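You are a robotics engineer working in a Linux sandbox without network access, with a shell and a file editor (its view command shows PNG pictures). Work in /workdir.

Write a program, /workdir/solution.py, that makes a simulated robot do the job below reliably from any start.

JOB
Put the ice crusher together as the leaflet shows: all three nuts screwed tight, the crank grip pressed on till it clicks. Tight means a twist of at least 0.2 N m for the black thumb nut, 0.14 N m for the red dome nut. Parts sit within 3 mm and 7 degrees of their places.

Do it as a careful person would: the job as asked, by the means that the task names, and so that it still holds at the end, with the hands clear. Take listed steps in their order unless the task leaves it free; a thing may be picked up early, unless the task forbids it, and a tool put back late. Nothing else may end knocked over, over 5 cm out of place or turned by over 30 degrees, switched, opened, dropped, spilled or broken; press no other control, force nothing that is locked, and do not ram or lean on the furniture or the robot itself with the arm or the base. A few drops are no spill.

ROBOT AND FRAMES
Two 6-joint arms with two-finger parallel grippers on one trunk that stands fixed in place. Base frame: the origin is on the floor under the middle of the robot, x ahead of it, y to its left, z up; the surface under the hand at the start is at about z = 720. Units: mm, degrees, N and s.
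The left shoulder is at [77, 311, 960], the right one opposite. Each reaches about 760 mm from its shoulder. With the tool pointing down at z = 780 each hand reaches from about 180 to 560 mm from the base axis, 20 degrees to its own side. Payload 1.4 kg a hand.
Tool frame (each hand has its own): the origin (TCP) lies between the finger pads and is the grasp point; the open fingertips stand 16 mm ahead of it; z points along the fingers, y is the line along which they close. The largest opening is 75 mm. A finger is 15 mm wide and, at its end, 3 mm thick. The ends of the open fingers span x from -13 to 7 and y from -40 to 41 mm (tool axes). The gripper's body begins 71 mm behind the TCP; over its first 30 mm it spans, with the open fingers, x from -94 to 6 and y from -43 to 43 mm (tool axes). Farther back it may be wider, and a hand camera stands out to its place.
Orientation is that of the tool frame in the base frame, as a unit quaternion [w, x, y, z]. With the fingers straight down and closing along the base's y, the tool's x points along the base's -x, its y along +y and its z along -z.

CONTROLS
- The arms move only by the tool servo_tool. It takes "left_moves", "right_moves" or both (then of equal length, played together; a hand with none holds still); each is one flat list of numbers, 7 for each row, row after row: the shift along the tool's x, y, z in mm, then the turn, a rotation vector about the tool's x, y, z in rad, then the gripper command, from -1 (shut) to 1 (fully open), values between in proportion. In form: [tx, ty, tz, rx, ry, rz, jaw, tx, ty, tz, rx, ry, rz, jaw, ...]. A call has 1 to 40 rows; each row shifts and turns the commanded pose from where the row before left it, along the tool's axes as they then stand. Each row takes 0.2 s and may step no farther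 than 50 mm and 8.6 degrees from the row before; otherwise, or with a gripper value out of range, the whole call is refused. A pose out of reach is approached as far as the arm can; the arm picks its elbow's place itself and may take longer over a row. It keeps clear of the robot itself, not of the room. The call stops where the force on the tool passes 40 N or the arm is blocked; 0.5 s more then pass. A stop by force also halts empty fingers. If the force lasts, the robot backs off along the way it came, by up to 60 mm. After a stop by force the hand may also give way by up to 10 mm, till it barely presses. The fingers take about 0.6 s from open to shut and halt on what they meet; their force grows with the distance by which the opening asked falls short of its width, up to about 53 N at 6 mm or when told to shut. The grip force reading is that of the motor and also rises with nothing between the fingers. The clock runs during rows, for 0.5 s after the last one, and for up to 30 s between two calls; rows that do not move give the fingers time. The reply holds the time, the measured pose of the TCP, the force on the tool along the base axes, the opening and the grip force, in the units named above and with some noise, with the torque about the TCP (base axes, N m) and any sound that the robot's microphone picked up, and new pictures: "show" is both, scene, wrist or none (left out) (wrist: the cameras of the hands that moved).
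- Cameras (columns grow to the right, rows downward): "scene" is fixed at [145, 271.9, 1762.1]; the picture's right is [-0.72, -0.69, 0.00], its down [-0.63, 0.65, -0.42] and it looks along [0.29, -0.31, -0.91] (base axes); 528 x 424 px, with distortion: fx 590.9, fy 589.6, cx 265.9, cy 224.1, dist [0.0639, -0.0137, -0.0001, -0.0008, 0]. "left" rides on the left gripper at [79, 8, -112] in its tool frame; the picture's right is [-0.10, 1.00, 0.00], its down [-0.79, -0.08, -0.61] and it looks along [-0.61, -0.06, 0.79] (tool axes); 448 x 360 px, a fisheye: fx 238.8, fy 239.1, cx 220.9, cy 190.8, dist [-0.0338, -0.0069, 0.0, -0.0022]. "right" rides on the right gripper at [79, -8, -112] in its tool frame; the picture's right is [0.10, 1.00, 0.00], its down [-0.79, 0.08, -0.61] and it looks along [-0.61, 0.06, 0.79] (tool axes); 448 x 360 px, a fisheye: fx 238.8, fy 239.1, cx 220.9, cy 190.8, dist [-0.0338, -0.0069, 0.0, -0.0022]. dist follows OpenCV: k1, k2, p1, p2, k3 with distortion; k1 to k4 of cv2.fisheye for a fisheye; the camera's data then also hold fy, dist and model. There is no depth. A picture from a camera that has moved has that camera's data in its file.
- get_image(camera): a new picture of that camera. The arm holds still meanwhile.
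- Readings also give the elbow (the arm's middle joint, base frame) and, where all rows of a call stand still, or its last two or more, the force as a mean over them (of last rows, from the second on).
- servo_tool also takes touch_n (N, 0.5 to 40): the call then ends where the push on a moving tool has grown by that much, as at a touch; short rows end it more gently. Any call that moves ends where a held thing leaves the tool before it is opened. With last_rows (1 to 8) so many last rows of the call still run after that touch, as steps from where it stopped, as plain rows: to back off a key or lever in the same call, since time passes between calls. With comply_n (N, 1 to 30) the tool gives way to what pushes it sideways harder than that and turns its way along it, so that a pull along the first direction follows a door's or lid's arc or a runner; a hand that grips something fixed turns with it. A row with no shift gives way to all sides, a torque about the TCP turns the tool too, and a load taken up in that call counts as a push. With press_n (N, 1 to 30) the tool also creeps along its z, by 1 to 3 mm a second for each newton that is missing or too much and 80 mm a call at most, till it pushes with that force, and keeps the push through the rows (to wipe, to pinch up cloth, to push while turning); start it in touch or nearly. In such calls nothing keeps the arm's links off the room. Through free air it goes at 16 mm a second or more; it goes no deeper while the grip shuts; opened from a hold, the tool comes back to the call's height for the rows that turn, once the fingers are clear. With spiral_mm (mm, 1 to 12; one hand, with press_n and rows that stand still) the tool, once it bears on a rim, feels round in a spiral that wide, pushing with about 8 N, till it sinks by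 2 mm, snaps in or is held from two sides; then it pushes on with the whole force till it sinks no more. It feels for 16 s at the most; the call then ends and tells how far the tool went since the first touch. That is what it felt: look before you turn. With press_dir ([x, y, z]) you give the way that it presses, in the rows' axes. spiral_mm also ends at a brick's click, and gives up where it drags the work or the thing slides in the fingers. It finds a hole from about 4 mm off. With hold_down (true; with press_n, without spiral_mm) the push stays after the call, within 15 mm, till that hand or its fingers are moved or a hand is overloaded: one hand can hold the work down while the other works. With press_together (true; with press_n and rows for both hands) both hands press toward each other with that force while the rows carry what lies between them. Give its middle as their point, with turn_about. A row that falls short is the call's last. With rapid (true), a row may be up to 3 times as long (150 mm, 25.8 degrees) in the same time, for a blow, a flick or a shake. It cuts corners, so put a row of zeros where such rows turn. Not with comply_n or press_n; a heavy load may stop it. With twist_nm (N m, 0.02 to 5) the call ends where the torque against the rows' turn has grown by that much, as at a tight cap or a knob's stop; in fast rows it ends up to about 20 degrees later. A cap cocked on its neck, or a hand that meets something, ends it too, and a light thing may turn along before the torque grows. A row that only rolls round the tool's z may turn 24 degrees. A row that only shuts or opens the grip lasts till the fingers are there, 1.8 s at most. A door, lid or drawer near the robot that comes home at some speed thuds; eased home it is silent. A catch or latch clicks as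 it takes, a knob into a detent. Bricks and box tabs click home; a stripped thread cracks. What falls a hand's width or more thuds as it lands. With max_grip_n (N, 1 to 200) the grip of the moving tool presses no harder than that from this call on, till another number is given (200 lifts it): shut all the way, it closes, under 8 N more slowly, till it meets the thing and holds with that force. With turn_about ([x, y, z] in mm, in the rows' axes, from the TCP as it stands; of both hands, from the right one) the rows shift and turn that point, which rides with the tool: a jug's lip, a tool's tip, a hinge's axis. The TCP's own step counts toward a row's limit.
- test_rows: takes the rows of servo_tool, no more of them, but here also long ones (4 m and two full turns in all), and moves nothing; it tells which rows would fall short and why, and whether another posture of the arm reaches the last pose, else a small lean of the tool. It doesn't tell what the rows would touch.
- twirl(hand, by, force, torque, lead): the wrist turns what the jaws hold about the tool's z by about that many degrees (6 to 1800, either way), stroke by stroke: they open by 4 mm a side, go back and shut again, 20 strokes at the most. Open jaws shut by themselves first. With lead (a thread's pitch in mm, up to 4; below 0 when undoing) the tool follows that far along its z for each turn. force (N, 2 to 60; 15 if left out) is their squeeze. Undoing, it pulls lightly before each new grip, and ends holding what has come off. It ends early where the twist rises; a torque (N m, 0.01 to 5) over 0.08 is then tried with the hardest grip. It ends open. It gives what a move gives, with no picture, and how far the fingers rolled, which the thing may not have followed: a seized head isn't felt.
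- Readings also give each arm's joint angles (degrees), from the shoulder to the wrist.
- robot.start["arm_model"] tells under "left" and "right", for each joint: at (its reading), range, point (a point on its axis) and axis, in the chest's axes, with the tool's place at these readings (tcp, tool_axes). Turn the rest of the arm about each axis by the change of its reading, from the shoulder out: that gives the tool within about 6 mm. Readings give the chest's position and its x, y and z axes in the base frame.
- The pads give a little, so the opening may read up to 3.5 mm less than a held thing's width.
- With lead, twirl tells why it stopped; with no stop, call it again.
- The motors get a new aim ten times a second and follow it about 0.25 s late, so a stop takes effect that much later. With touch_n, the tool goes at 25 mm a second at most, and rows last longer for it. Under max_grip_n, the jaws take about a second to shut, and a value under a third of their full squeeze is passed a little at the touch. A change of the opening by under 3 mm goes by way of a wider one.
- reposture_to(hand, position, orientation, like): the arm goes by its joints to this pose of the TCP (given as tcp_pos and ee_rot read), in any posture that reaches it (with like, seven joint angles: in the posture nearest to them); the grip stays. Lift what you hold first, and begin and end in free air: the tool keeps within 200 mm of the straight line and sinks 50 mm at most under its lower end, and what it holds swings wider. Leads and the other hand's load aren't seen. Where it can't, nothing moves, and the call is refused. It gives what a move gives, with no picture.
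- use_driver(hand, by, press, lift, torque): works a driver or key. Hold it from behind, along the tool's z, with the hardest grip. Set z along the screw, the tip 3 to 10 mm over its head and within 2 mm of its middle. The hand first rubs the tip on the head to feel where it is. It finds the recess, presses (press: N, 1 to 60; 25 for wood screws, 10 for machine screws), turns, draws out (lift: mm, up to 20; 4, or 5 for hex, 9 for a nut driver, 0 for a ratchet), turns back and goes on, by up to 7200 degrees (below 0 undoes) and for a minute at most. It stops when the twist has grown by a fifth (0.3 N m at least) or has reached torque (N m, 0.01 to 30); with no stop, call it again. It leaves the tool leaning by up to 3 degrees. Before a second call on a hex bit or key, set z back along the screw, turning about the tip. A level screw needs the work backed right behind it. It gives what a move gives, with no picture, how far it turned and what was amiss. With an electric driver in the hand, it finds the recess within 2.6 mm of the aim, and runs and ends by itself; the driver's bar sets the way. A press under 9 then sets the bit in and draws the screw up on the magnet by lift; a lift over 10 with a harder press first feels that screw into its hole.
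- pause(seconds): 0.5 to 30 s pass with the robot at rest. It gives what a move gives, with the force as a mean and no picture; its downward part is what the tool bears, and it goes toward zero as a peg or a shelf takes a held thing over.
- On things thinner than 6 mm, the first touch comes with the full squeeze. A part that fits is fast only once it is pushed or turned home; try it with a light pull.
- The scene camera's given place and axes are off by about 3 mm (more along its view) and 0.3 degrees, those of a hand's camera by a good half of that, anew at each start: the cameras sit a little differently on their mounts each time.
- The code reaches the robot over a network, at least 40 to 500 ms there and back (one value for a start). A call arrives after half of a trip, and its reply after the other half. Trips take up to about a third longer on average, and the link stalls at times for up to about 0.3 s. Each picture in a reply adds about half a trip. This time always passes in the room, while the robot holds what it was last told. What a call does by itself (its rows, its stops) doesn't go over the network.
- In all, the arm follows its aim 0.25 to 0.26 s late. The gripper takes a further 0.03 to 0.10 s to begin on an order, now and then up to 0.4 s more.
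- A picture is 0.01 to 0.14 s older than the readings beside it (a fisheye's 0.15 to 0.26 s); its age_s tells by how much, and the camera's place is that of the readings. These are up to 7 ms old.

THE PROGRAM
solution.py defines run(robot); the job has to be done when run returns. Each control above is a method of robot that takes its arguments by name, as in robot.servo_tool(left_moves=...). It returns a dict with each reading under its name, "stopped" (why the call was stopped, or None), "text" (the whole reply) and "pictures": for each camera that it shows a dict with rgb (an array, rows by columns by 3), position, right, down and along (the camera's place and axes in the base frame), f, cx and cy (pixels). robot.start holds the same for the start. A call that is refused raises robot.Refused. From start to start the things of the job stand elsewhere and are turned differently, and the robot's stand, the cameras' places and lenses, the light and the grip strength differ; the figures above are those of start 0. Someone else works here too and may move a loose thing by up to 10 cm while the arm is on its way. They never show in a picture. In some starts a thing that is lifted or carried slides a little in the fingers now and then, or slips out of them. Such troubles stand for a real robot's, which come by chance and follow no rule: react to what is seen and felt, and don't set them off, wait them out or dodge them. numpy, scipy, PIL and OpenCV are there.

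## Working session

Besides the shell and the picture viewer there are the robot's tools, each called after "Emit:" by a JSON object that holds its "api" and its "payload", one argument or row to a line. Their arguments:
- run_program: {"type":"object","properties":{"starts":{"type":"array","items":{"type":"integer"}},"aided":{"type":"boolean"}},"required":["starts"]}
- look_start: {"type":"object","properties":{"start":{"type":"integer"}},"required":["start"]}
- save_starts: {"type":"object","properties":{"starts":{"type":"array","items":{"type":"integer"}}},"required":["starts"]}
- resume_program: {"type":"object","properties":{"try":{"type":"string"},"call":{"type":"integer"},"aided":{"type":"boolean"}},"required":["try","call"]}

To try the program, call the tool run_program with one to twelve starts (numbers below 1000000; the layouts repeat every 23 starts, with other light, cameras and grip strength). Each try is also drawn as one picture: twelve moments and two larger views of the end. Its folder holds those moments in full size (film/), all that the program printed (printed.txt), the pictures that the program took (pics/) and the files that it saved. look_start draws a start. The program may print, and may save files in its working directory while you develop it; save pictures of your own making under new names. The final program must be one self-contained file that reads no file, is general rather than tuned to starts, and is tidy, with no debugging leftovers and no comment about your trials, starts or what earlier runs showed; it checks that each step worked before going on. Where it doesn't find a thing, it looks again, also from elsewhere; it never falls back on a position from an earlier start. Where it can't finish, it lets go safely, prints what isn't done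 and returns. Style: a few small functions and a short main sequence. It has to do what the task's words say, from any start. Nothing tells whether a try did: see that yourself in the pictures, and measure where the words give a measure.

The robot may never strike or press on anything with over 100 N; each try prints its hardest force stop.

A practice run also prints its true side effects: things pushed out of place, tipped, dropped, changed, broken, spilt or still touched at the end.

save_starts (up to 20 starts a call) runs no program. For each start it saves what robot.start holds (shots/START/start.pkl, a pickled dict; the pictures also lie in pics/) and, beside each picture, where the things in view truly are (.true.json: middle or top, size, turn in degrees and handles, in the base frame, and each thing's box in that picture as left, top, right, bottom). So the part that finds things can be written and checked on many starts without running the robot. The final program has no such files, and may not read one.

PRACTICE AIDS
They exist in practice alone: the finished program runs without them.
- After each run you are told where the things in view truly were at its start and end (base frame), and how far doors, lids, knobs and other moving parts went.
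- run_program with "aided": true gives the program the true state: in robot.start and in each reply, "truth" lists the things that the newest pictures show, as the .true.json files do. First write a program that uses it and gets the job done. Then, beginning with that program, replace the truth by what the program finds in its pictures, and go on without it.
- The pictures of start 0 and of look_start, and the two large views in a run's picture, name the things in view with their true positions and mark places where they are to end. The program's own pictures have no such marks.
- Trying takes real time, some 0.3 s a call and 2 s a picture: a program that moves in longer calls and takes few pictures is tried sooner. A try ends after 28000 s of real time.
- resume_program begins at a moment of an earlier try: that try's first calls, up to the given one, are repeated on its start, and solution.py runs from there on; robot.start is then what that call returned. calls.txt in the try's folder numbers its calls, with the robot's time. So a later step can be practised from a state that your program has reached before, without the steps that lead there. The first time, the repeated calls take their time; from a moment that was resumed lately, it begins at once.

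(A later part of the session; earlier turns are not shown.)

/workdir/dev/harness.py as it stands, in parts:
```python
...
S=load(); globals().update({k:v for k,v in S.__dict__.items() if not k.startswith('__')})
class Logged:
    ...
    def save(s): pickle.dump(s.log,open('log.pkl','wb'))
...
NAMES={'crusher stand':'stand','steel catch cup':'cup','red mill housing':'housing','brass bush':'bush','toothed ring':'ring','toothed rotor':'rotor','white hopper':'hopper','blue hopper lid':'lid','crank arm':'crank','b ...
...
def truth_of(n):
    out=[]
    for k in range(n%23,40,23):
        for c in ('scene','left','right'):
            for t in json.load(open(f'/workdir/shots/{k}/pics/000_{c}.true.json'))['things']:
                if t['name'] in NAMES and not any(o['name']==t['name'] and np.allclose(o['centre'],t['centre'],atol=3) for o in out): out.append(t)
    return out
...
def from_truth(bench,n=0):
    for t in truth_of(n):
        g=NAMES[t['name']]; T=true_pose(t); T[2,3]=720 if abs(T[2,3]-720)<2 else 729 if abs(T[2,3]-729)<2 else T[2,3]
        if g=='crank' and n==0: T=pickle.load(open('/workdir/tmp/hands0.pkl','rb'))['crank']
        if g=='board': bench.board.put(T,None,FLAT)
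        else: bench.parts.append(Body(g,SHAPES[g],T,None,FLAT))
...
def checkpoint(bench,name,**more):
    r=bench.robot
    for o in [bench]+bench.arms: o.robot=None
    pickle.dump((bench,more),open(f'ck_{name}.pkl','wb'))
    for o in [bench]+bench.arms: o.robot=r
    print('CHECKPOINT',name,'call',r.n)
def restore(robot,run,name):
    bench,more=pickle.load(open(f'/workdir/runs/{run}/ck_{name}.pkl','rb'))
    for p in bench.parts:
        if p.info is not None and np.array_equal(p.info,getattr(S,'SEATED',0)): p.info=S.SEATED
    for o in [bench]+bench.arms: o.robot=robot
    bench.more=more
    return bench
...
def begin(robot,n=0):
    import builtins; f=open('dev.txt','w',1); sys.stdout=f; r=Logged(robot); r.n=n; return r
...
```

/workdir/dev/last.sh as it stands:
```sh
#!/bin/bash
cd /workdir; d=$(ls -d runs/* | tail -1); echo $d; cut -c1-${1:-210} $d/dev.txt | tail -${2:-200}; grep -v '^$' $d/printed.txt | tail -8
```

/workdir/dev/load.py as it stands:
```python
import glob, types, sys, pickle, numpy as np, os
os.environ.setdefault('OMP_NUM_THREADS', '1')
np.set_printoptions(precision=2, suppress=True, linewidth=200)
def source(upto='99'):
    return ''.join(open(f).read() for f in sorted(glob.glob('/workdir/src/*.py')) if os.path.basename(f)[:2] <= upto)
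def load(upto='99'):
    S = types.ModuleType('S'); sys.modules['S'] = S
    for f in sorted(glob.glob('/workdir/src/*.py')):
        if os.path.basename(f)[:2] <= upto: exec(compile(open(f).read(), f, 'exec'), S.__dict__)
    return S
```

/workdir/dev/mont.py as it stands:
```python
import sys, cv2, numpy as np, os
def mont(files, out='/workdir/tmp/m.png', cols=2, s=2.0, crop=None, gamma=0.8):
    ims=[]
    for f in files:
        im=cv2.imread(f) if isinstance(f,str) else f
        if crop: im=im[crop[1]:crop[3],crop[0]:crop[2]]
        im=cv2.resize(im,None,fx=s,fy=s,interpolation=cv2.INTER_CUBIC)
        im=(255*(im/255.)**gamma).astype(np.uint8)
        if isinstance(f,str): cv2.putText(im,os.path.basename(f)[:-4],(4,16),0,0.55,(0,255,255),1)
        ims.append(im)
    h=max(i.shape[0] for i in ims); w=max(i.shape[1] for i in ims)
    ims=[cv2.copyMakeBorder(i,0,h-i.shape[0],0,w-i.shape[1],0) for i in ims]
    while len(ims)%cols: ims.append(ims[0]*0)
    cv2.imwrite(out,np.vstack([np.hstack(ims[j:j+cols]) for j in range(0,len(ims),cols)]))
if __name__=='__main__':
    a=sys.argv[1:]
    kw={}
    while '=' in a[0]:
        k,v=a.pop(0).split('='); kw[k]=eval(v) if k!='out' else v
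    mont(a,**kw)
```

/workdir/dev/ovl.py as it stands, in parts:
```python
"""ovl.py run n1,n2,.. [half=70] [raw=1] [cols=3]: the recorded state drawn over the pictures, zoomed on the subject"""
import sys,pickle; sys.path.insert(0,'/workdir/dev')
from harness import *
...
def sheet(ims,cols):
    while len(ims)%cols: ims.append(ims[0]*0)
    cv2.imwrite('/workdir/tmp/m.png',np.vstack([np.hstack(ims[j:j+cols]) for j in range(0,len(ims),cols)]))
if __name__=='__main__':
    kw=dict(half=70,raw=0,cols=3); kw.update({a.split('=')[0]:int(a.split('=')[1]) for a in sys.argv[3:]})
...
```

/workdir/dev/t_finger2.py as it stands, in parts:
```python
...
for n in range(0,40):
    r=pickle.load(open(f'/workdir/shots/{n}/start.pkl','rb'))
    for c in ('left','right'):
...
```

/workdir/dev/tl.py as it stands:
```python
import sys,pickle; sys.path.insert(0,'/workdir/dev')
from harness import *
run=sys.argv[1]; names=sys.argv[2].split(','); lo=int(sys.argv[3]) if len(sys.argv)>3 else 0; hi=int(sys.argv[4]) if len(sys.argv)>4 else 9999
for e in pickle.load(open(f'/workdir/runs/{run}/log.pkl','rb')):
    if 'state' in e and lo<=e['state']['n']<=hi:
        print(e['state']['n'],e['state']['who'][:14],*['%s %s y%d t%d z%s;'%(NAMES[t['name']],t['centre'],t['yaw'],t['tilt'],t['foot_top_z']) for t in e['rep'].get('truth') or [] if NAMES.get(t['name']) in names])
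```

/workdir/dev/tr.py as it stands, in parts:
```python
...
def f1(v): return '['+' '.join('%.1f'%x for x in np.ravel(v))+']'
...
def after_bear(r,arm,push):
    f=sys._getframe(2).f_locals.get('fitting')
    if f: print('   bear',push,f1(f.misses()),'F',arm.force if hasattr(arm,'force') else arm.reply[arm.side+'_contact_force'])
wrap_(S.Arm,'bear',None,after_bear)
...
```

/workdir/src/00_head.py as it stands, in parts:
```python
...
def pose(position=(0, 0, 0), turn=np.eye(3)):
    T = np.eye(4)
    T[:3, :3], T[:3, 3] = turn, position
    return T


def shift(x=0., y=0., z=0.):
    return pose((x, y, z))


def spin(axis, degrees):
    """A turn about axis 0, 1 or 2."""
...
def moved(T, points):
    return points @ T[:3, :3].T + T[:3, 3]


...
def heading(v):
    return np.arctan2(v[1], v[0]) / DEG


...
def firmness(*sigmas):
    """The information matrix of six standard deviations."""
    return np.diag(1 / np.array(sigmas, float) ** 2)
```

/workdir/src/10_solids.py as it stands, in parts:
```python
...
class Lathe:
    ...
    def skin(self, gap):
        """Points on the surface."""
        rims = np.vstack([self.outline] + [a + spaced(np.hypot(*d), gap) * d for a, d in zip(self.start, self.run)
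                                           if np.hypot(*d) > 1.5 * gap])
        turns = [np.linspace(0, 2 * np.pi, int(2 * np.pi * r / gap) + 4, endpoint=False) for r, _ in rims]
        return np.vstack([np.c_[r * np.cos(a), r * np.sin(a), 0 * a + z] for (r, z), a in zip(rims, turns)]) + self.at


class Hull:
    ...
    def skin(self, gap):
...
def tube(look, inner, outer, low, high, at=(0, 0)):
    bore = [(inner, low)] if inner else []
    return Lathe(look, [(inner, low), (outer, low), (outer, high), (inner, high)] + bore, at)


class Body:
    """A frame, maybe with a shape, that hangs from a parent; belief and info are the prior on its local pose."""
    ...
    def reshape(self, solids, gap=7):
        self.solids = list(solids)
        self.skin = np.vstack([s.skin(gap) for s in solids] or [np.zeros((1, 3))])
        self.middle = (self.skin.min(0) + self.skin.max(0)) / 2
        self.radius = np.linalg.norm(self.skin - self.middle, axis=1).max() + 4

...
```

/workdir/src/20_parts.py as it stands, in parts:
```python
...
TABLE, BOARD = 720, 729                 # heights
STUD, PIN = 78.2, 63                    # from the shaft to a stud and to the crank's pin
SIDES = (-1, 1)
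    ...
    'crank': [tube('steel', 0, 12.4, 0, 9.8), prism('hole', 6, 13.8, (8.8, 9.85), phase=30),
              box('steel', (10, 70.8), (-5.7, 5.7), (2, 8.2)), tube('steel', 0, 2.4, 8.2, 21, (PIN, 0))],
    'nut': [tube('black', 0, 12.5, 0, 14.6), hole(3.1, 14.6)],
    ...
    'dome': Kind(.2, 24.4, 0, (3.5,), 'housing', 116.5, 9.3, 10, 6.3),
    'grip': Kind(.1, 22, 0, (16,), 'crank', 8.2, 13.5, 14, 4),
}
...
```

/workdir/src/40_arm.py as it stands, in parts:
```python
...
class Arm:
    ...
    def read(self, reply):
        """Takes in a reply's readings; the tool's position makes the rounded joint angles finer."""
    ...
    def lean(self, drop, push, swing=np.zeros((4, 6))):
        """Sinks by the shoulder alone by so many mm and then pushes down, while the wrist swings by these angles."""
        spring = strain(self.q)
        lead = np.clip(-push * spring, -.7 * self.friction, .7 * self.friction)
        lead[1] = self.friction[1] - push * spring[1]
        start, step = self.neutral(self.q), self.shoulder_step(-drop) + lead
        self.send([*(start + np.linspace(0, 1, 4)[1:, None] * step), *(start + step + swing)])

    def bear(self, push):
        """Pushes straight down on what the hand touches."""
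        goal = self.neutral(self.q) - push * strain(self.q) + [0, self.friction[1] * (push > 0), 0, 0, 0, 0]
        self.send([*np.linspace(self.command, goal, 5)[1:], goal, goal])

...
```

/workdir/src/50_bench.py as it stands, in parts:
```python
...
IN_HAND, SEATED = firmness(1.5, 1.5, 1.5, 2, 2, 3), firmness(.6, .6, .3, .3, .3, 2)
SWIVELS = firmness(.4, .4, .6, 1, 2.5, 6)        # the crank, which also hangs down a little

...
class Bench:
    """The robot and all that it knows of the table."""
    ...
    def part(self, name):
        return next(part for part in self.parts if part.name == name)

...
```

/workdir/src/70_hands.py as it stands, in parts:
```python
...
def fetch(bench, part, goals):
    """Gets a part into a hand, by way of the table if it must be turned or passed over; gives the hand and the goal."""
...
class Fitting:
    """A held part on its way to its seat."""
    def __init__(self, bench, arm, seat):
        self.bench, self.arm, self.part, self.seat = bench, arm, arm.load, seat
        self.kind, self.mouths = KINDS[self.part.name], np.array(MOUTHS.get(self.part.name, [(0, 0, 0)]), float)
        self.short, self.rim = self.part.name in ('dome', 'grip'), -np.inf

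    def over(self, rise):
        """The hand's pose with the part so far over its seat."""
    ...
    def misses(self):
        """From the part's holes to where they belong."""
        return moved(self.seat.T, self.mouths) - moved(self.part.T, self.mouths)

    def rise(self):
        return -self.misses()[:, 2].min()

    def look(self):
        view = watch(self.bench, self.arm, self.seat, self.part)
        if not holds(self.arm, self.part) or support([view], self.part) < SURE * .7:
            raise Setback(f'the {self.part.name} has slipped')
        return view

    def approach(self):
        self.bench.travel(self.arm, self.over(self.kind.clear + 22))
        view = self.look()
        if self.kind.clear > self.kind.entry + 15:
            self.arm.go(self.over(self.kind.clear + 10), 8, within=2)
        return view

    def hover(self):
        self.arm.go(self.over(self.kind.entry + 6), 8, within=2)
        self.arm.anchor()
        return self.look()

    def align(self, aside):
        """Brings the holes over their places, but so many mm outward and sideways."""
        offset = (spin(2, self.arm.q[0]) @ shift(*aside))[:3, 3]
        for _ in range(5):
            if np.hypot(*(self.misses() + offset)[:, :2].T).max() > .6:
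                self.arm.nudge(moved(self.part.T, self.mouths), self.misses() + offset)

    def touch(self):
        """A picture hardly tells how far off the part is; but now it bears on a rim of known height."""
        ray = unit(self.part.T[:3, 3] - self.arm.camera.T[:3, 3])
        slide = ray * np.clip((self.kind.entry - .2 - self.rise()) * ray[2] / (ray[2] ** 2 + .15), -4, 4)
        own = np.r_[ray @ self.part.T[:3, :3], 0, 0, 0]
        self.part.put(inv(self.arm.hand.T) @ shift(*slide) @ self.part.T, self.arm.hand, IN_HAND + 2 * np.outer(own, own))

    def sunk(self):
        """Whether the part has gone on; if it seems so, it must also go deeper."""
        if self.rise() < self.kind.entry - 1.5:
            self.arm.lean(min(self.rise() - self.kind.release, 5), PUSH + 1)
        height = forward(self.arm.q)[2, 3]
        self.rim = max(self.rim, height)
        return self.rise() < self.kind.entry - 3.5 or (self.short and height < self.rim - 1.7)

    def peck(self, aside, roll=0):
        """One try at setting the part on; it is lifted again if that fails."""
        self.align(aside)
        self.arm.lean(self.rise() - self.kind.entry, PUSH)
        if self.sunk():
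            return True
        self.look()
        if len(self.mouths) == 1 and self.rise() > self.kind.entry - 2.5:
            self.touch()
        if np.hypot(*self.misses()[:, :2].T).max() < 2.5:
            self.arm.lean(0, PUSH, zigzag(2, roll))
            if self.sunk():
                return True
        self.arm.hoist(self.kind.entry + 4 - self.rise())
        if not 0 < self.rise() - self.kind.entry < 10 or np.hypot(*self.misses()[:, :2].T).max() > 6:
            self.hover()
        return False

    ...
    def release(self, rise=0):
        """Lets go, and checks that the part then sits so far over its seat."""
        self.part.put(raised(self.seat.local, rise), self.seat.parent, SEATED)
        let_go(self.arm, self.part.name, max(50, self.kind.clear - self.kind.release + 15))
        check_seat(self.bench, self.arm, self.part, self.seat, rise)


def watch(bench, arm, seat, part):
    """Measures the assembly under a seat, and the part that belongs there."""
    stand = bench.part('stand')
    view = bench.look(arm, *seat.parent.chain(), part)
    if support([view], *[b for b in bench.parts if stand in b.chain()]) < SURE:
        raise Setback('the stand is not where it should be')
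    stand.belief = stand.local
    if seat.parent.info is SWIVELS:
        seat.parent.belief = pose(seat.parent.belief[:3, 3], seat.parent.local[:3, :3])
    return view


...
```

View /workdir/tmp/m.png

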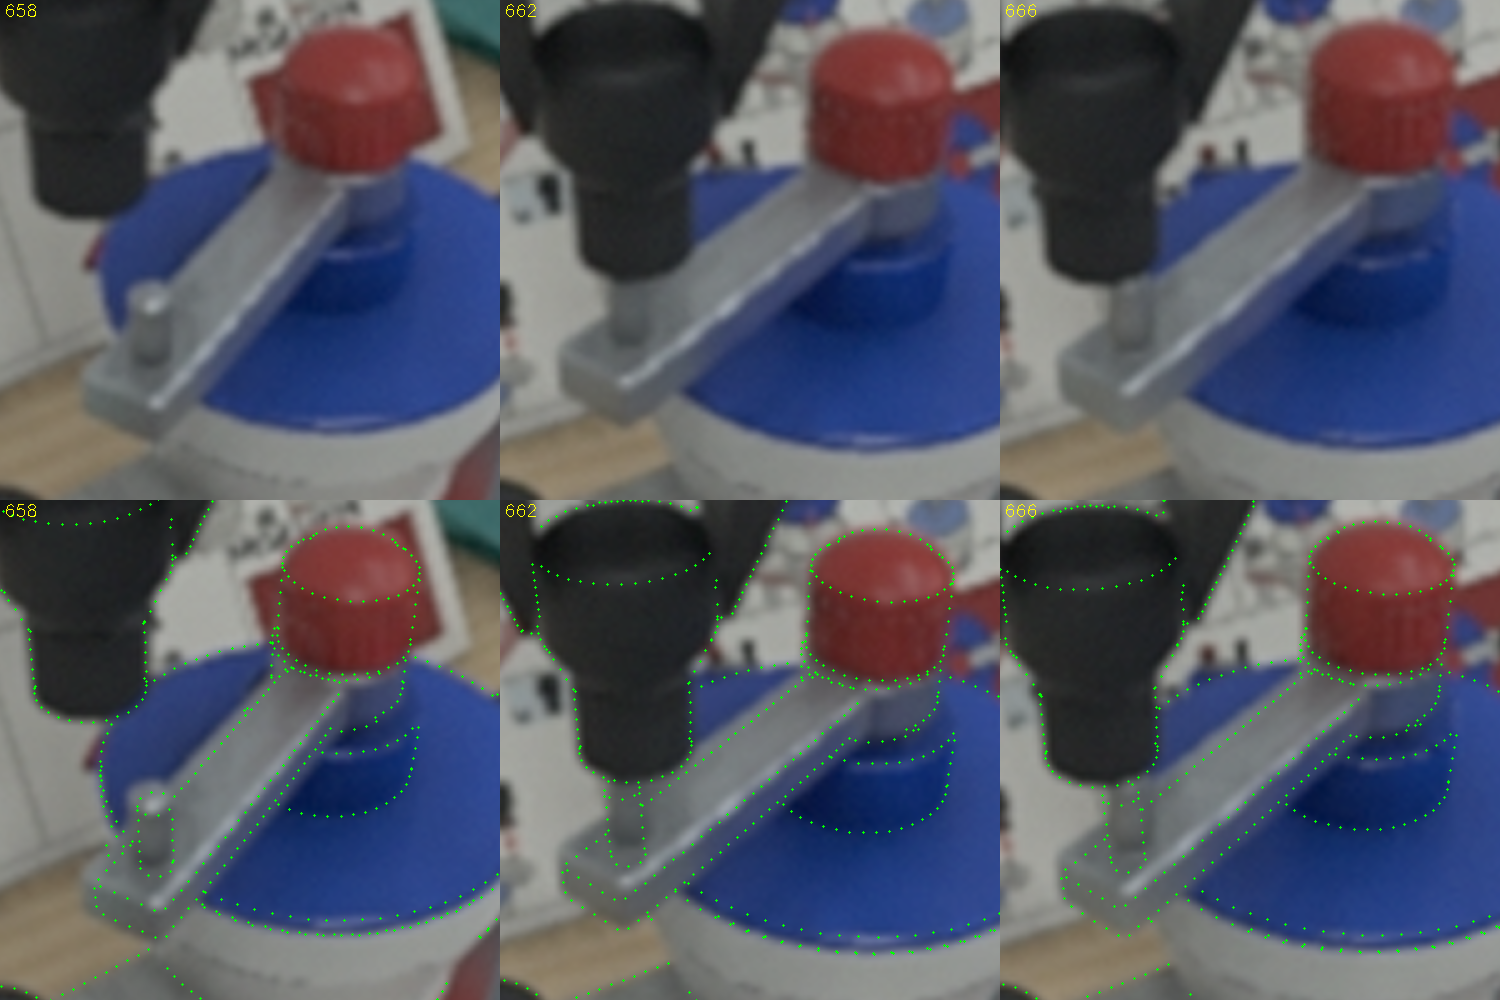

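```bash
cd /workdir; cat > dev/ed.py <<'E'
def sub(f,a,b):
    f='/workdir/'+f if '/' in f else [p for p in __import__('glob').glob('/workdir/src/*.py') if f in p][0]
    s=open(f).read(); assert s.count(a)==1,(f,s.count(a),a); open(f,'w').write(s.replace(a,b))
E
python3 - <<'E'
import sys; sys.path.insert(0,'dev')
from ed import sub
sub('50_',"SWIVELS = firmness(.4, .4, .6, 1, 2.5, 6)        # the crank, which also hangs down a little","SWIVELS = firmness(.3, .3, .3, .3, .3, 6)")
sub('70_',"""    if seat.parent.info is SWIVELS:
        seat.parent.belief = pose(seat.parent.belief[:3, 3], seat.parent.local[:3, :3])
""","""    if seat.parent.info is SWIVELS:
        crank = seat.parent
        crank.belief = shift(z=KINDS['crank'].seat) @ spin(2, heading(crank.local[:2, 0])) @ spin(1, 2.3)
""")
sub('70_',"""        if len(self.mouths) == 1 and self.rise() > self.kind.entry - 2.5:
            self.touch()""","""        if self.unfelt and self.rise() > self.kind.entry - 2.5:
            self.touch()""")
sub('70_',"""        self.short, self.rim = self.part.name in ('dome', 'grip'), -np.inf
""","""        self.short, self.rim = self.part.name in ('dome', 'grip'), -np.inf
        self.unfelt = len(self.mouths) == 1 and not self.short
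""")
sub('70_',"""        own = np.r_[ray @ self.part.T[:3, :3], 0, 0, 0]
""","""        own, self.unfelt = np.r_[ray @ self.part.T[:3, :3], 0, 0, 0], False
""")
sub('70_',"""        return self.rise() < self.kind.entry - 3.5 or (self.short and height < self.rim - 1.7)
""","""        return self.astray() < 4 and (self.rise() < self.kind.entry - 3.5 or self.short and height < self.rim - 1.7)
""")
sub('70_',"""    def look(self):
        view = watch""","""    def astray(self):
        return np.hypot(*self.misses()[:, :2].T).max()

    def look(self):
        view = watch""")
sub('70_',"if np.hypot(*self.misses()[:, :2].T).max() < 2.5:","if self.astray() < 2.5:")
sub('70_',"or np.hypot(*self.misses()[:, :2].T).max() > 6:","or self.astray() > 7:")
sub('20_',"tube('steel', 0, 2.4, 8.2, 21, (PIN, 0))","tube('steel', 0, 2.6, 8.2, 22, (PIN, 0))")
E
cat > solution.py <<'E'
import sys; sys.path.insert(0,'/workdir/dev')
from tr import *
def run(robot):
    robot=begin(robot,643); b=restore(robot,'022_start23','dome')
    try:
        c=b.part('crank'); d=b.part('dome'); d.put(shift(0,0,116.5),b.part('housing'),SEATED); c.put(shift(z=88)@spin(2,heading(c.belief[:2,0]))@spin(1,2.3),c.parent,SWIVELS); c.reshape(SHAPES['crank'],4)
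        g=b.part('grip'); seat=Body('seat',local=shift(PIN,0,8.2),parent=c)
        arm,goal=S.fetch(b,g,[pose(seat.T[:3,3])@spin(2,t) for t in TURNS]); seat.local=seat.local@spin(2,heading((inv(seat.T)@goal)[:2,0]))
        f=S.Fitting(b,arm,seat); f.approach(); f.hover(); checkpoint(b,'hover',f=(seat,))
        print('seat',seat.T[:3,3],'crank',c.T[:3,3],heading(c.T[:2,0]))
        for aside in ((0,4.5),(0,0),(0,0)):
            print('peck',f.peck(aside))
        f.align((0,0)); arm.lean(f.rise()-f.kind.entry,PUSH); f.look()
        for force in range(4,30,2):
            arm.bear(force); print(force,f1(f.misses()),arm.reply[arm.side+'_contact_force'])
            if 'click' in arm.reply['text'] or force%6==0: f.look()
            if 'click' in arm.reply['text']: break
        arm.bear(0); f.look()
        f.release()
    finally: robot.save()
E
```

```text
(no output)
```

Emit:
{"api": "resume_program", "payload": {
  "try": "022_start23",
  "call": 643,
  "aided": true
}}

```text
start 23: the program ran to its end; ended at 1703 s after 67 calls; force stops 0; side effects: none; picture: runs/024_start23/film.png
truly, at the start (base frame, mm): crusher stand middle [482.0, 14.0, 803.0], turned -90.0 degrees; steel catch cup middle [540.0, 184.0, 763.0], turned 3.0 degrees; red mill housing middle [467.0, 259.0, 792.0], turned 0.0 degrees; brass bush middle [618.0, 175.0, 726.0], turned -36.0 degrees; toothed ring middle [326.0, 73.0, 748.0], turned 4.0 degrees; toothed rotor middle [596.0, 11.0, 769.0], turned -100.0 degrees; white hopper middle [467.0, -231.0, 754.0], turned 0.0 degrees; blue hopper lid middle [347.0, -151.0, 741.0], turned 180.0 degrees; crank arm middle [263.0, -52.0, 738.0], turned 124.0 degrees; black thumb nut middle [333.0, -17.0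, 736.0], turned -151.0 degrees; black thumb nut middle [427.0, 160.0, 736.0], turned 49.0 degrees; red dome nut middle [236.0, -173.0, 730.0], turned 64.0 degrees; black crank grip middle [587.0, 120.0, 737.0], turned -174.0 degrees; crusher parts board middle [422.0, 14.0, 724.0], turned -90.0 degrees; teal t-shirt middle [490.0, 478.0, 734.0]
truly, at the end (base frame, mm): crusher stand middle [482.0, 14.0, 803.0], turned -90.0 degrees; steel catch cup middle [483.0, 14.0, 779.0], turned 0.0 degrees; red mill housing middle [481.0, 14.0, 882.0], turned -90.0 degrees; white hopper middle [481.0, 14.0, 878.0], turned 90.0 degrees; blue hopper lid middle [482.0, 14.0, 909.0], turned -150.0 degrees; crank arm middle [472.0, 44.0, 935.0], turned 107.0 degrees; black thumb nut middle [482.0, -64.0, 872.0], turned -74.0 degrees; black thumb nut middle [482.0, 92.0, 872.0], turned 57.0 degrees; red dome nut middle [481.0, 14.0, 946.0], turned 126.0 degrees; black crank grip middle [463.0, 75.0, 950.0], turned -142.0 degrees; crusher parts board middle [422.0, 14.0, 724.0], turned -90.0 degrees; folded teal t-shirt middle [402.0, -485.0, 749.0], turned 1.0 degrees; folded teal t-shirt middle [397.0, -467.0, 729.0], turned -1.0 degrees; leaflet middle [746.0, -70.0, 853.0], turned -91.0 degrees
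```

```bash
cd /workdir; dev/last.sh 200 60 | tail -n +6; python3 dev/tl.py $(ls runs | tail -1) crank,grip 656 | cut -c1-200
```

```text
  width 20.8
  look c658 t1593 look<approach l grip sup 0.62 d[0.2 -0.1 0.1 0.3 -0.1 0.0] err[-1.3 0.6 1.3] tilt 2/2 st 0.40[-0.7 -0.3]
  q [-26.  25.  73.  53.  -6.   2.]
  look c661 t1597 look<hover l grip sup 0.57 d[-0.1 0.3 -0.1 0.3 0.2 -0.0] err[0.1 -0.1 0.9] tilt 3/3 st 0.44[-0.1 -0.3]
CHECKPOINT hover call 661
seat [461.02  72.85 930.37] crank [482.9   13.46 924.88] 110.286388866415
   lean [-1.6 -3.5] rise -1.0
  look c664 t1603 look<peck l grip sup 0.61 d[-0.1 0.1 -0.1 0.4 -0.2 -0.0] err[0.7 1.0 0.5] tilt 2/2 st 0.46[0.3 0.2]
peck False
   lean [-0.2 -1.5] rise -1.2
  look c672 t1620 look<peck l grip sup 0.62 d[-0.0 0.0 -0.1 0.9 -0.5 -0.0] err[-0.2 0.4 0.6] tilt 2/3 st 0.45[-0.0 -0.3]
   zig [1.2 -1.8] rise -8.0
  ! lean c674 heard: snap
   lean [0.9 -2.5] rise -10.5
peck True
   lean [0.5 -1.8] rise -9.3
   lean [0.5 -1.6] rise -10.0
peck True
  look c688 t1663 look<run l grip sup 0.57 d[-0.0 -0.0 -0.0 0.3 0.3 0.0] err[-0.5 -0.4 0.6] tilt 2/2 st 0.47[0.2 -0.4]
4 [1.5 -1.6 -2.9] [-2.1, 1.5, 3.8]
6 [1.7 -1.7 -1.8] [-4.1, 3.5, 4.2]
  look c691 t1668 look<run l grip sup 0.55 d[-0.1 0.1 -0.0 0.5 0.4 -0.0] err[0.5 -0.2 0.7] tilt 2/2 st 0.46[0.0 -0.1]
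8 [0.5 -2.3 -2.4] [-2.5, 1.5, 8.0]
10 [0.6 -2.7 -1.7] [-2.6, 1.4, 10.2]
12 [1.2 -2.7 -0.7] [-4.5, 3.7, 11.0]
  look c695 t1676 look<run l grip sup 0.56 d[-0.2 0.4 -0.0 0.5 0.0 -0.0] err[0.5 0.9 1.2] tilt 3/2 st 0.48[0.3 0.5]
14 [-0.1 -3.5 -0.1] [-3.9, 3.1, 14.4]
16 [0.6 -4.2 1.1] [-5.9, 3.1, 15.8]
18 [1.2 -4.9 1.6] [-2.3, 3.4, 18.8]
  look c699 t1683 look<run l grip sup 0.59 d[-0.1 0.6 0.1 2.1 0.5 -0.0] err[-0.6 1.3 1.2] tilt 4/2 st 0.48[0.0 1.0]
20 [0.1 -4.9 1.3] [-2.5, 1.5, 21.3]
22 [1.7 -5.8 5.6] [-2.3, 1.3, 22.0]
24 [1.5 -6.4 8.5] [-4.4, 2.8, 22.6]
  look c703 t1690 look<run l grip sup 0.56 d[0.2 0.5 0.2 1.3 -0.6 -0.0] err[-2.2 3.0 -0.2] tilt 5/4 st 0.43[-3.0 2.9]
26 [-9.3 -7.1 2.5] [-4.3, 3.0, 25.8]
28 [-9.3 -7.3 2.9] [-2.2, 1.7, 28.5]
  look c707 t1697 look<run l grip sup 0.57 d[0.2 0.7 0.2 1.5 -1.1 -0.0] err[-1.6 0.2 5.1] tilt 5/4 st 0.33[2.0 -2.9]
  look c710 t1702 check_seat<release l grip sup 0.59 d[-0.7 -0.2 2.1 -0.9 -0.7 0.0] err[0.7 0.5 -0.4] tilt 2/2 st 0.45[0.0 0.2]
658 look<approach crank [471.0, 44.0, 935.0] y109 t2 z[923.0, 948.0]; grip [470.0, 77.0, 978.0] y-149 t2 z[960.0, 996.0];
661 look<hover crank [471.0, 44.0, 935.0] y109 t2 z[923.0, 948.0]; grip [462.0, 74.0, 967.0] y-142 t3 z[949.0, 985.0];
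664 look<peck crank [472.0, 44.0, 935.0] y108 t2 z[922.0, 948.0]; grip [462.0, 76.0, 960.0] y-142 t2 z[942.0, 977.0];
672 look<peck crank [472.0, 44.0, 935.0] y108 t2 z[922.0, 948.0]; grip [463.0, 75.0, 960.0] y-142 t2 z[942.0, 977.0];
688 look<run crank [472.0, 43.0, 935.0] y109 t2 z[923.0, 948.0]; grip [462.0, 75.0, 951.0] y-142 t2 z[933.0, 968.0];
691 look<run crank [472.0, 43.0, 935.0] y109 t2 z[922.0, 948.0]; grip [461.0, 75.0, 950.0] y-142 t2 z[932.0, 967.0];
695 look<run crank [472.0, 43.0, 934.0] y109 t3 z[921.0, 948.0]; grip [461.0, 75.0, 948.0] y-142 t3 z[931.0, 966.0];
699 look<run crank [471.0, 44.0, 934.0] y109 t4 z[920.0, 948.0]; grip [461.0, 76.0, 947.0] y-142 t4 z[929.0, 965.0];
703 look<run crank [471.0, 44.0, 933.0] y109 t5 z[919.0, 948.0]; grip [461.0, 76.0, 946.0] y-142 t5 z[928.0, 965.0];
707 look<run crank [472.0, 44.0, 934.0] y108 t4 z[920.0, 948.0]; grip [462.0, 76.0, 947.0] y-142 t5 z[929.0, 966.0];
710 check_seat<rel crank [472.0, 44.0, 935.0] y107 t2 z[923.0, 948.0]; grip [463.0, 75.0, 950.0] y-142 t2 z[933.0, 968.0];
```

```bash
cd /workdir; python3 - <<'E'
import sys; sys.path.insert(0,'dev')
from ed import sub
sub('20_',"'grip': Kind(.1, 22, 0, (16,), 'crank', 8.2, 13.5, 14, 4)","'grip': Kind(.1, 22, 0, (16,), 'crank', 10.5, 11.3, 12, 0)")
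sub('20_',"STUD, PIN = 78.2, 63  ","STUD, PIN = 78.2, 62.4")
sub('70_',"self.part.name in ('dome', 'grip'), -np.inf","self.part.name == 'dome', -np.inf")
sub('70_',"self.unfelt = len(self.mouths) == 1 and not self.short","self.unfelt = len(self.mouths) == 1 and self.part.name not in ('dome', 'grip')")
from harness import *
for n in range(23):
    print(n,*['%s:%d'%(NAMES[t['name']],t['tilt']) for t in truth_of(n) if t['tilt']>1], 'missing',set(NAMES.values())-{NAMES[t['name']] for t in truth_of(n)} or '')
from mont import mont
mont([f'shots/{k}/pics/000_scene.png' for k in range(20,40)],cols=5,s=.6)
E
```

```text
0 crank:14 missing 
1 missing 
2 ring:10 missing 
3 missing 
4 ring:11 nut:90 missing 
5 cup:12 ring:10 nut:180 missing 
6 nut:19 missing 
7 ring:11 missing 
8 ring:11 dome:27 missing 
9 missing 
10 cup:12 ring:11 missing 
11 missing 
12 missing 
13 missing 
14 nut:90 missing 
15 missing 
16 crank:28 missing 
17 missing 
18 ring:11 nut:17 missing 
19 missing 
20 ring:10 missing 
21 ring:10 missing 
22 cup:15 ring:12 crank:14 missing 
```

View /workdir/tmp/m.png

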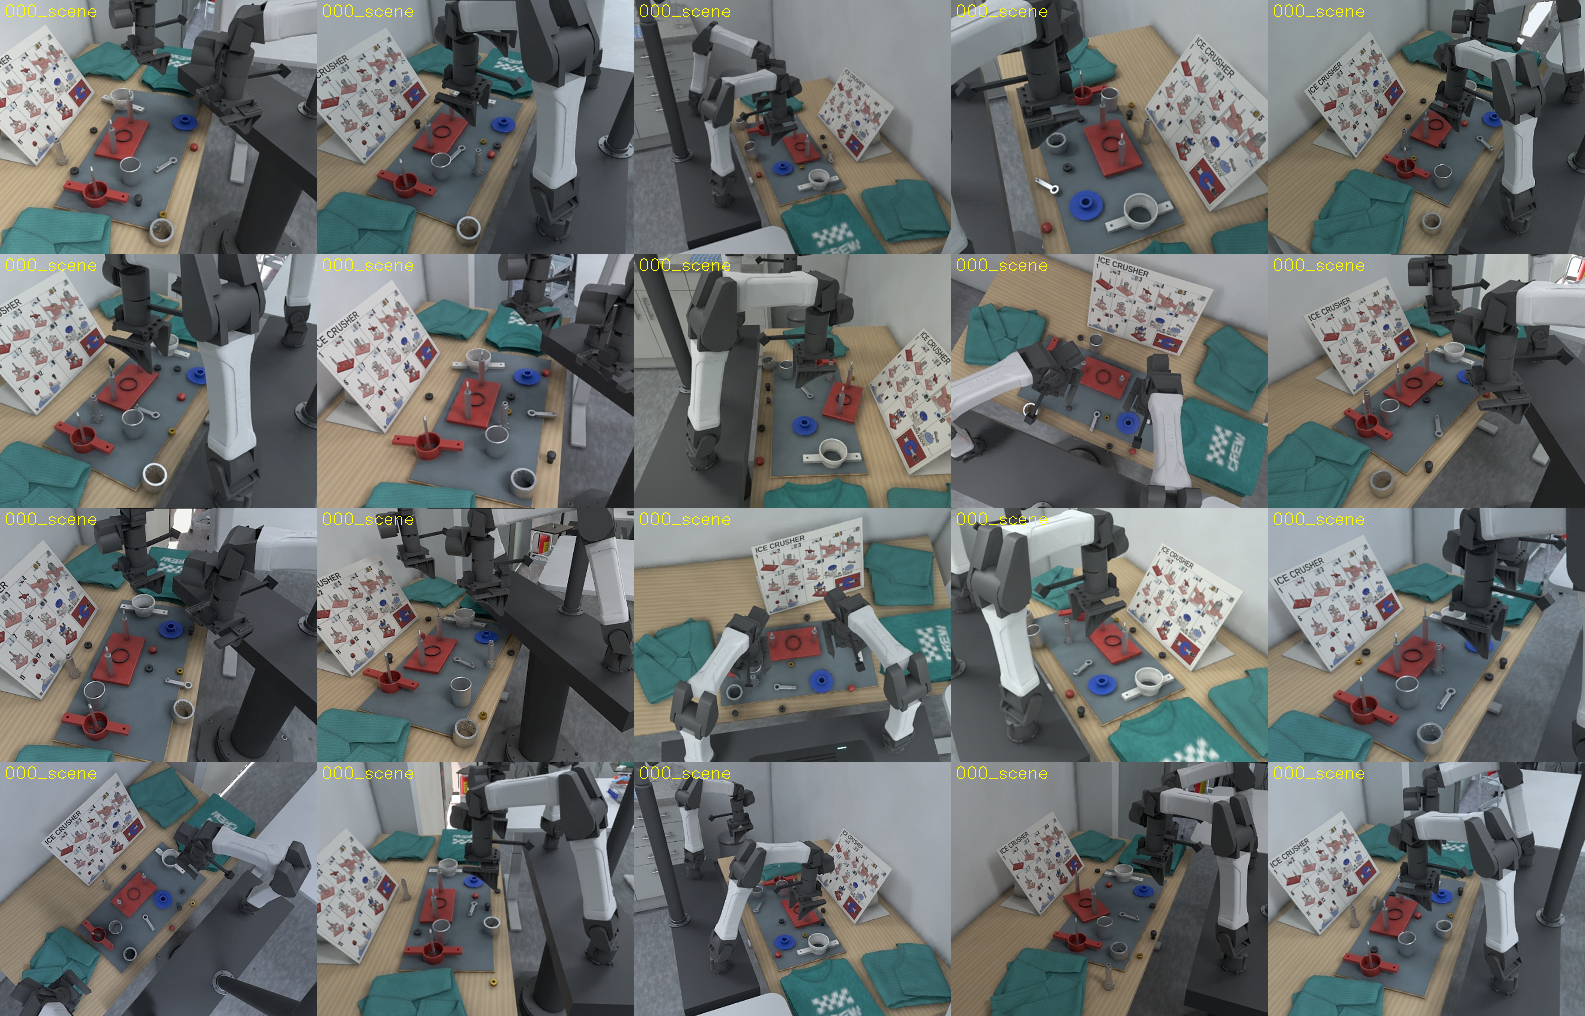

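```bash
cd /workdir; cat > dev/top.py <<'E'
import sys; sys.path.insert(0,'/workdir/dev')
from harness import *
class Fake:
    class Refused(Exception): pass
    def __init__(s,n): s.start=pickle.load(open(f'/workdir/shots/{n}/start.pkl','rb')); s.n=0
def bench_of(n):
    b=Bench(Fake(n)); from_truth(b,n); return b
def top(b,text='',s=.62):
    im=np.full((500,500,3),235,np.uint8); P=lambda p: np.int32(np.c_[250-(p[:,1]-b.board.T[1,3]*.8)*s,500-(p[:,0]-20)*s])
    cv2.fillPoly(im,[cv2.convexHull(P(moved(b.board.T,b.board.skin)))],(190,180,170))
    for p in b.furniture+b.parts:
        for so in p.solids:
            cv2.fillPoly(im,[cv2.convexHull(P(moved(p.T,so.skin(4))))],LOOKS[so.look][0][::-1])
    for p in b.parts: cv2.putText(im,p.name,tuple(P(p.T[None,:3,3])[0]+[8,-8]),0,.4,(0,0,0),1)
    for y in (-300,300):
        for r in (520,600,680): cv2.circle(im,tuple(P(np.array([[60,y]]))[0]),int(r*s),(0,150,0),1)
    cv2.putText(im,str(text),(4,16),0,.6,(0,0,200),2); return im
if __name__=='__main__':
    viz.sheet([top(bench_of(int(n)),n) for n in sys.argv[1:]],3)
E
python3 dev/top.py 11 15 19 13 17 8
```

```text
(no output)
```

View /workdir/tmp/m.png

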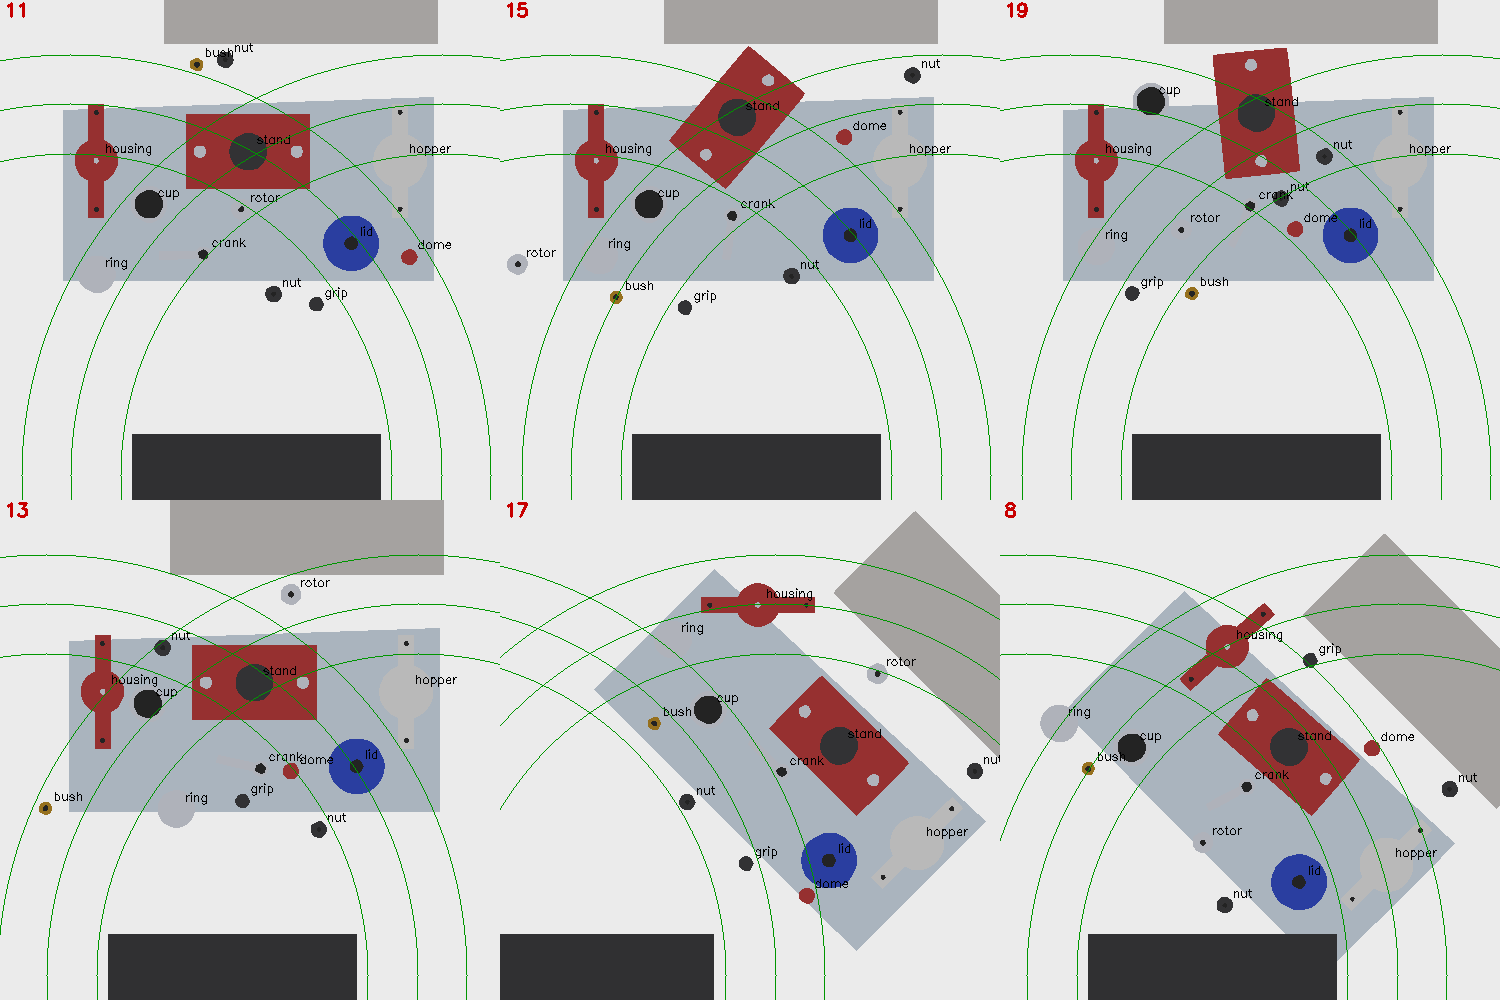

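```bash
cd /workdir; grep -n "def calibrate" -A14 dev/exp2.py; grep -h -o "stopped in row[^\"]*" runs/*/dev.txt runs/*/printed.txt 2>/dev/null | sed 's/[0-9]\+/N/g' | sort | uniq -c | sort -rn | head; grep -h -o "heard.*" runs/*/dev.txt runs/*/printed.txt | sort | uniq -c | sort -rn | head; head -c 600 runs/024_start23/calls.txt; tail -5 runs/024_start23/calls.txt | cut -c1-150; ls runs/024_start23/pics | head -30 | tr '\n' ' '; free -m
```

```text
66:def calibrate(b):
67-    for arm in b.arms:
68-        for p,yaw,pitch in (((450,130*arm.sign,960),-25*arm.sign,15),((400,220*arm.sign,900),-10*arm.sign,0)):
69-            b.travel(arm,shift(*p)@aimed(yaw,pitch)); v=b.look(arm); fit([v],[arm.camera],arm.fingers,(4,2))
70-        park(b,arm)
71-
72-def grip_at(kind,pitch,tip):
73-    drop=-moved(aimed(0,pitch),FINGERTIP)[:,2].min(); return shift(-1.5-pitch/20,0,tip+drop)@aimed(0,pitch)
74-def arc(ch,arm,axis,G,width,heights=(0,12)):
75-    turns=np.arange(-200,201,5); ok=[]
76-    for t in turns:
77-        T=axis@spin(2,t)@G; q=arm.model.joints_for(raised(T,heights[-1])); q0=arm.model.joints_for(T)
78-        ok.append(min(leeway(q),leeway(q0))>3 and ch.room.gap(hand_hulls(arm,width),T,6)>3)
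79-    lab,n=ndimage.label(ok)
80-    if not n: return 0,0
      3 stopped in row N (left hand): the arm was blocked; the commanded pose is now the measured one
      2 stopped in row N (right hand): the held thing left the tool; the commanded pose is now the measured one stopped in row N (right hand): the held thing left the tool; the commanded pose is now the measured one
      2 stopped in row N (right hand): the force on the tool changed by as much as was asked; the commanded pose now lies on the row's line, as far along as the tool got
      1 stopped in row N (right hand): the torque grew by the amount asked; the commanded pose is now the measured one stopped in row N (right hand): the torque grew by the amount asked; the commanded pose is now the measured one
      1 stopped in row N (right hand): the torque grew by the amount asked; the commanded pose is now the measured one
      1 stopped in row N (right hand): the force on the tool passed its limit at N N (the readings are from after the stop); the commanded pose is now the measured one stops so far: N, the hardest at N N
      1 stopped in row N (left hand): the torque grew by the amount asked; the commanded pose is now the measured one
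      1 stopped in row N (left hand): it sank and bears again, or is held from two sides; the commanded pose is now the measured one left_mean force: [N.N, -N.N, N.N] right_mean force: [N.N, -N.N, N.N] the left tool went since the first touch: [N.N, -N.N, -N.N] stopped in row N (left hand): it sank and bears again, or is held from two sides; the commanded pose is now the measured one
      1 heard: snap
1 2.6 s servo_tool
2 2.9 s get_image
3 6.2 s servo_tool
4 6.3 s get_image
5 9.9 s servo_tool
6 12.6 s servo_tool
7 12.8 s get_image
8 16.0 s servo_tool
9 16.3 s get_image
10 20.1 s servo_tool
11 24.6 s servo_tool
12 24.9 s get_image
13 27.3 s servo_tool
14 28.5 s servo_tool
15 29.9 s servo_tool
16 30.2 s get_image
17 33.0 s servo_tool
18 34.2 s servo_tool
19 36.1 s servo_tool
20 38.1 s servo_tool
21 38.4 s get_image
22 44.5 s servo_tool
23 44.6 s get_image
24 47.1 s servo_tool
25 48.5 s servo_tool
26 49.9 s servo_tool
27 50.0 s get_image
28 52.4 s servo_tool
29 53.8 s servo_tool
30 55.6 s serv706 1697.4 s servo_tool
707 1697.7 s get_image
708 1699.7 s servo_tool
709 1702.0 s servo_tool
710 1702.3 s get_image
714_left.json 714_left.png 717_left.json 717_left.png 719_left.json 719_left.png 726_left.json 726_left.png 729_left.json 729_left.png 732_left.json 732_left.png 735_left.json 735_left.png 743_left.json 743_left.png 760_left.json 760_left.png 763_left.json 763_left.png 767_left.json 767_left.png 771_left.json 771_left.png 775_left.json 775_left.png 779_left.json 779_left.png 782_left.json 782_left.png                total        used        free      shared  buff/cache   available
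Mem:            3987         227        3846          13          73        3759
Swap:              0           0           0
```

```bash
cd /workdir; python3 dev/tl.py 024_start23 dome,housing,nut 656 | cut -c1-230 | sed 's/ z\[[^]]*\]//g'
```

```text
658 look<approach housing [481.0, 15.0, 882.0] y-90 t0; nut [482.0, -64.0, 872.0] y-74 t0; nut [482.0, 92.0, 872.0] y56 t0; dome [481.0, 15.0, 946.0] y126 t0;
661 look<hover housing [481.0, 15.0, 882.0] y-90 t0; nut [482.0, -64.0, 872.0] y-74 t0; nut [482.0, 92.0, 872.0] y56 t0; dome [481.0, 15.0, 946.0] y126 t0;
664 look<peck housing [481.0, 15.0, 882.0] y-90 t0; nut [482.0, -64.0, 872.0] y-74 t0; nut [482.0, 92.0, 872.0] y56 t0; dome [481.0, 15.0, 946.0] y126 t0;
672 look<peck housing [481.0, 15.0, 882.0] y-90 t0; nut [482.0, -64.0, 872.0] y-74 t0; nut [482.0, 92.0, 872.0] y56 t0; dome [481.0, 15.0, 946.0] y126 t0;
688 look<run housing [481.0, 15.0, 882.0] y-90 t0; nut [482.0, -64.0, 872.0] y-74 t0; nut [482.0, 92.0, 872.0] y56 t0; dome [481.0, 15.0, 946.0] y126 t0;
691 look<run housing [481.0, 15.0, 882.0] y-90 t0; nut [482.0, -64.0, 872.0] y-74 t0; nut [482.0, 92.0, 872.0] y56 t0; dome [481.0, 15.0, 946.0] y126 t0;
695 look<run housing [481.0, 14.0, 882.0] y-90 t0; nut [482.0, -64.0, 872.0] y-74 t0; nut [482.0, 92.0, 872.0] y57 t0; dome [481.0, 14.0, 946.0] y126 t0;
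699 look<run housing [481.0, 14.0, 882.0] y-90 t0; nut [482.0, -64.0, 872.0] y-74 t0; nut [482.0, 92.0, 872.0] y57 t0; dome [481.0, 14.0, 946.0] y126 t0;
703 look<run housing [481.0, 14.0, 882.0] y-90 t0; nut [482.0, -64.0, 872.0] y-74 t0; nut [482.0, 92.0, 872.0] y57 t0; dome [481.0, 14.0, 946.0] y126 t0;
707 look<run housing [481.0, 14.0, 882.0] y-90 t0; nut [482.0, -64.0, 872.0] y-74 t0; nut [482.0, 92.0, 872.0] y57 t0; dome [481.0, 14.0, 946.0] y126 t0;
710 check_seat<rel housing [481.0, 14.0, 882.0] y-90 t0; nut [482.0, -64.0, 872.0] y-74 t0; nut [482.0, 92.0, 872.0] y57 t0; dome [481.0, 14.0, 946.0] y126 t0;
```

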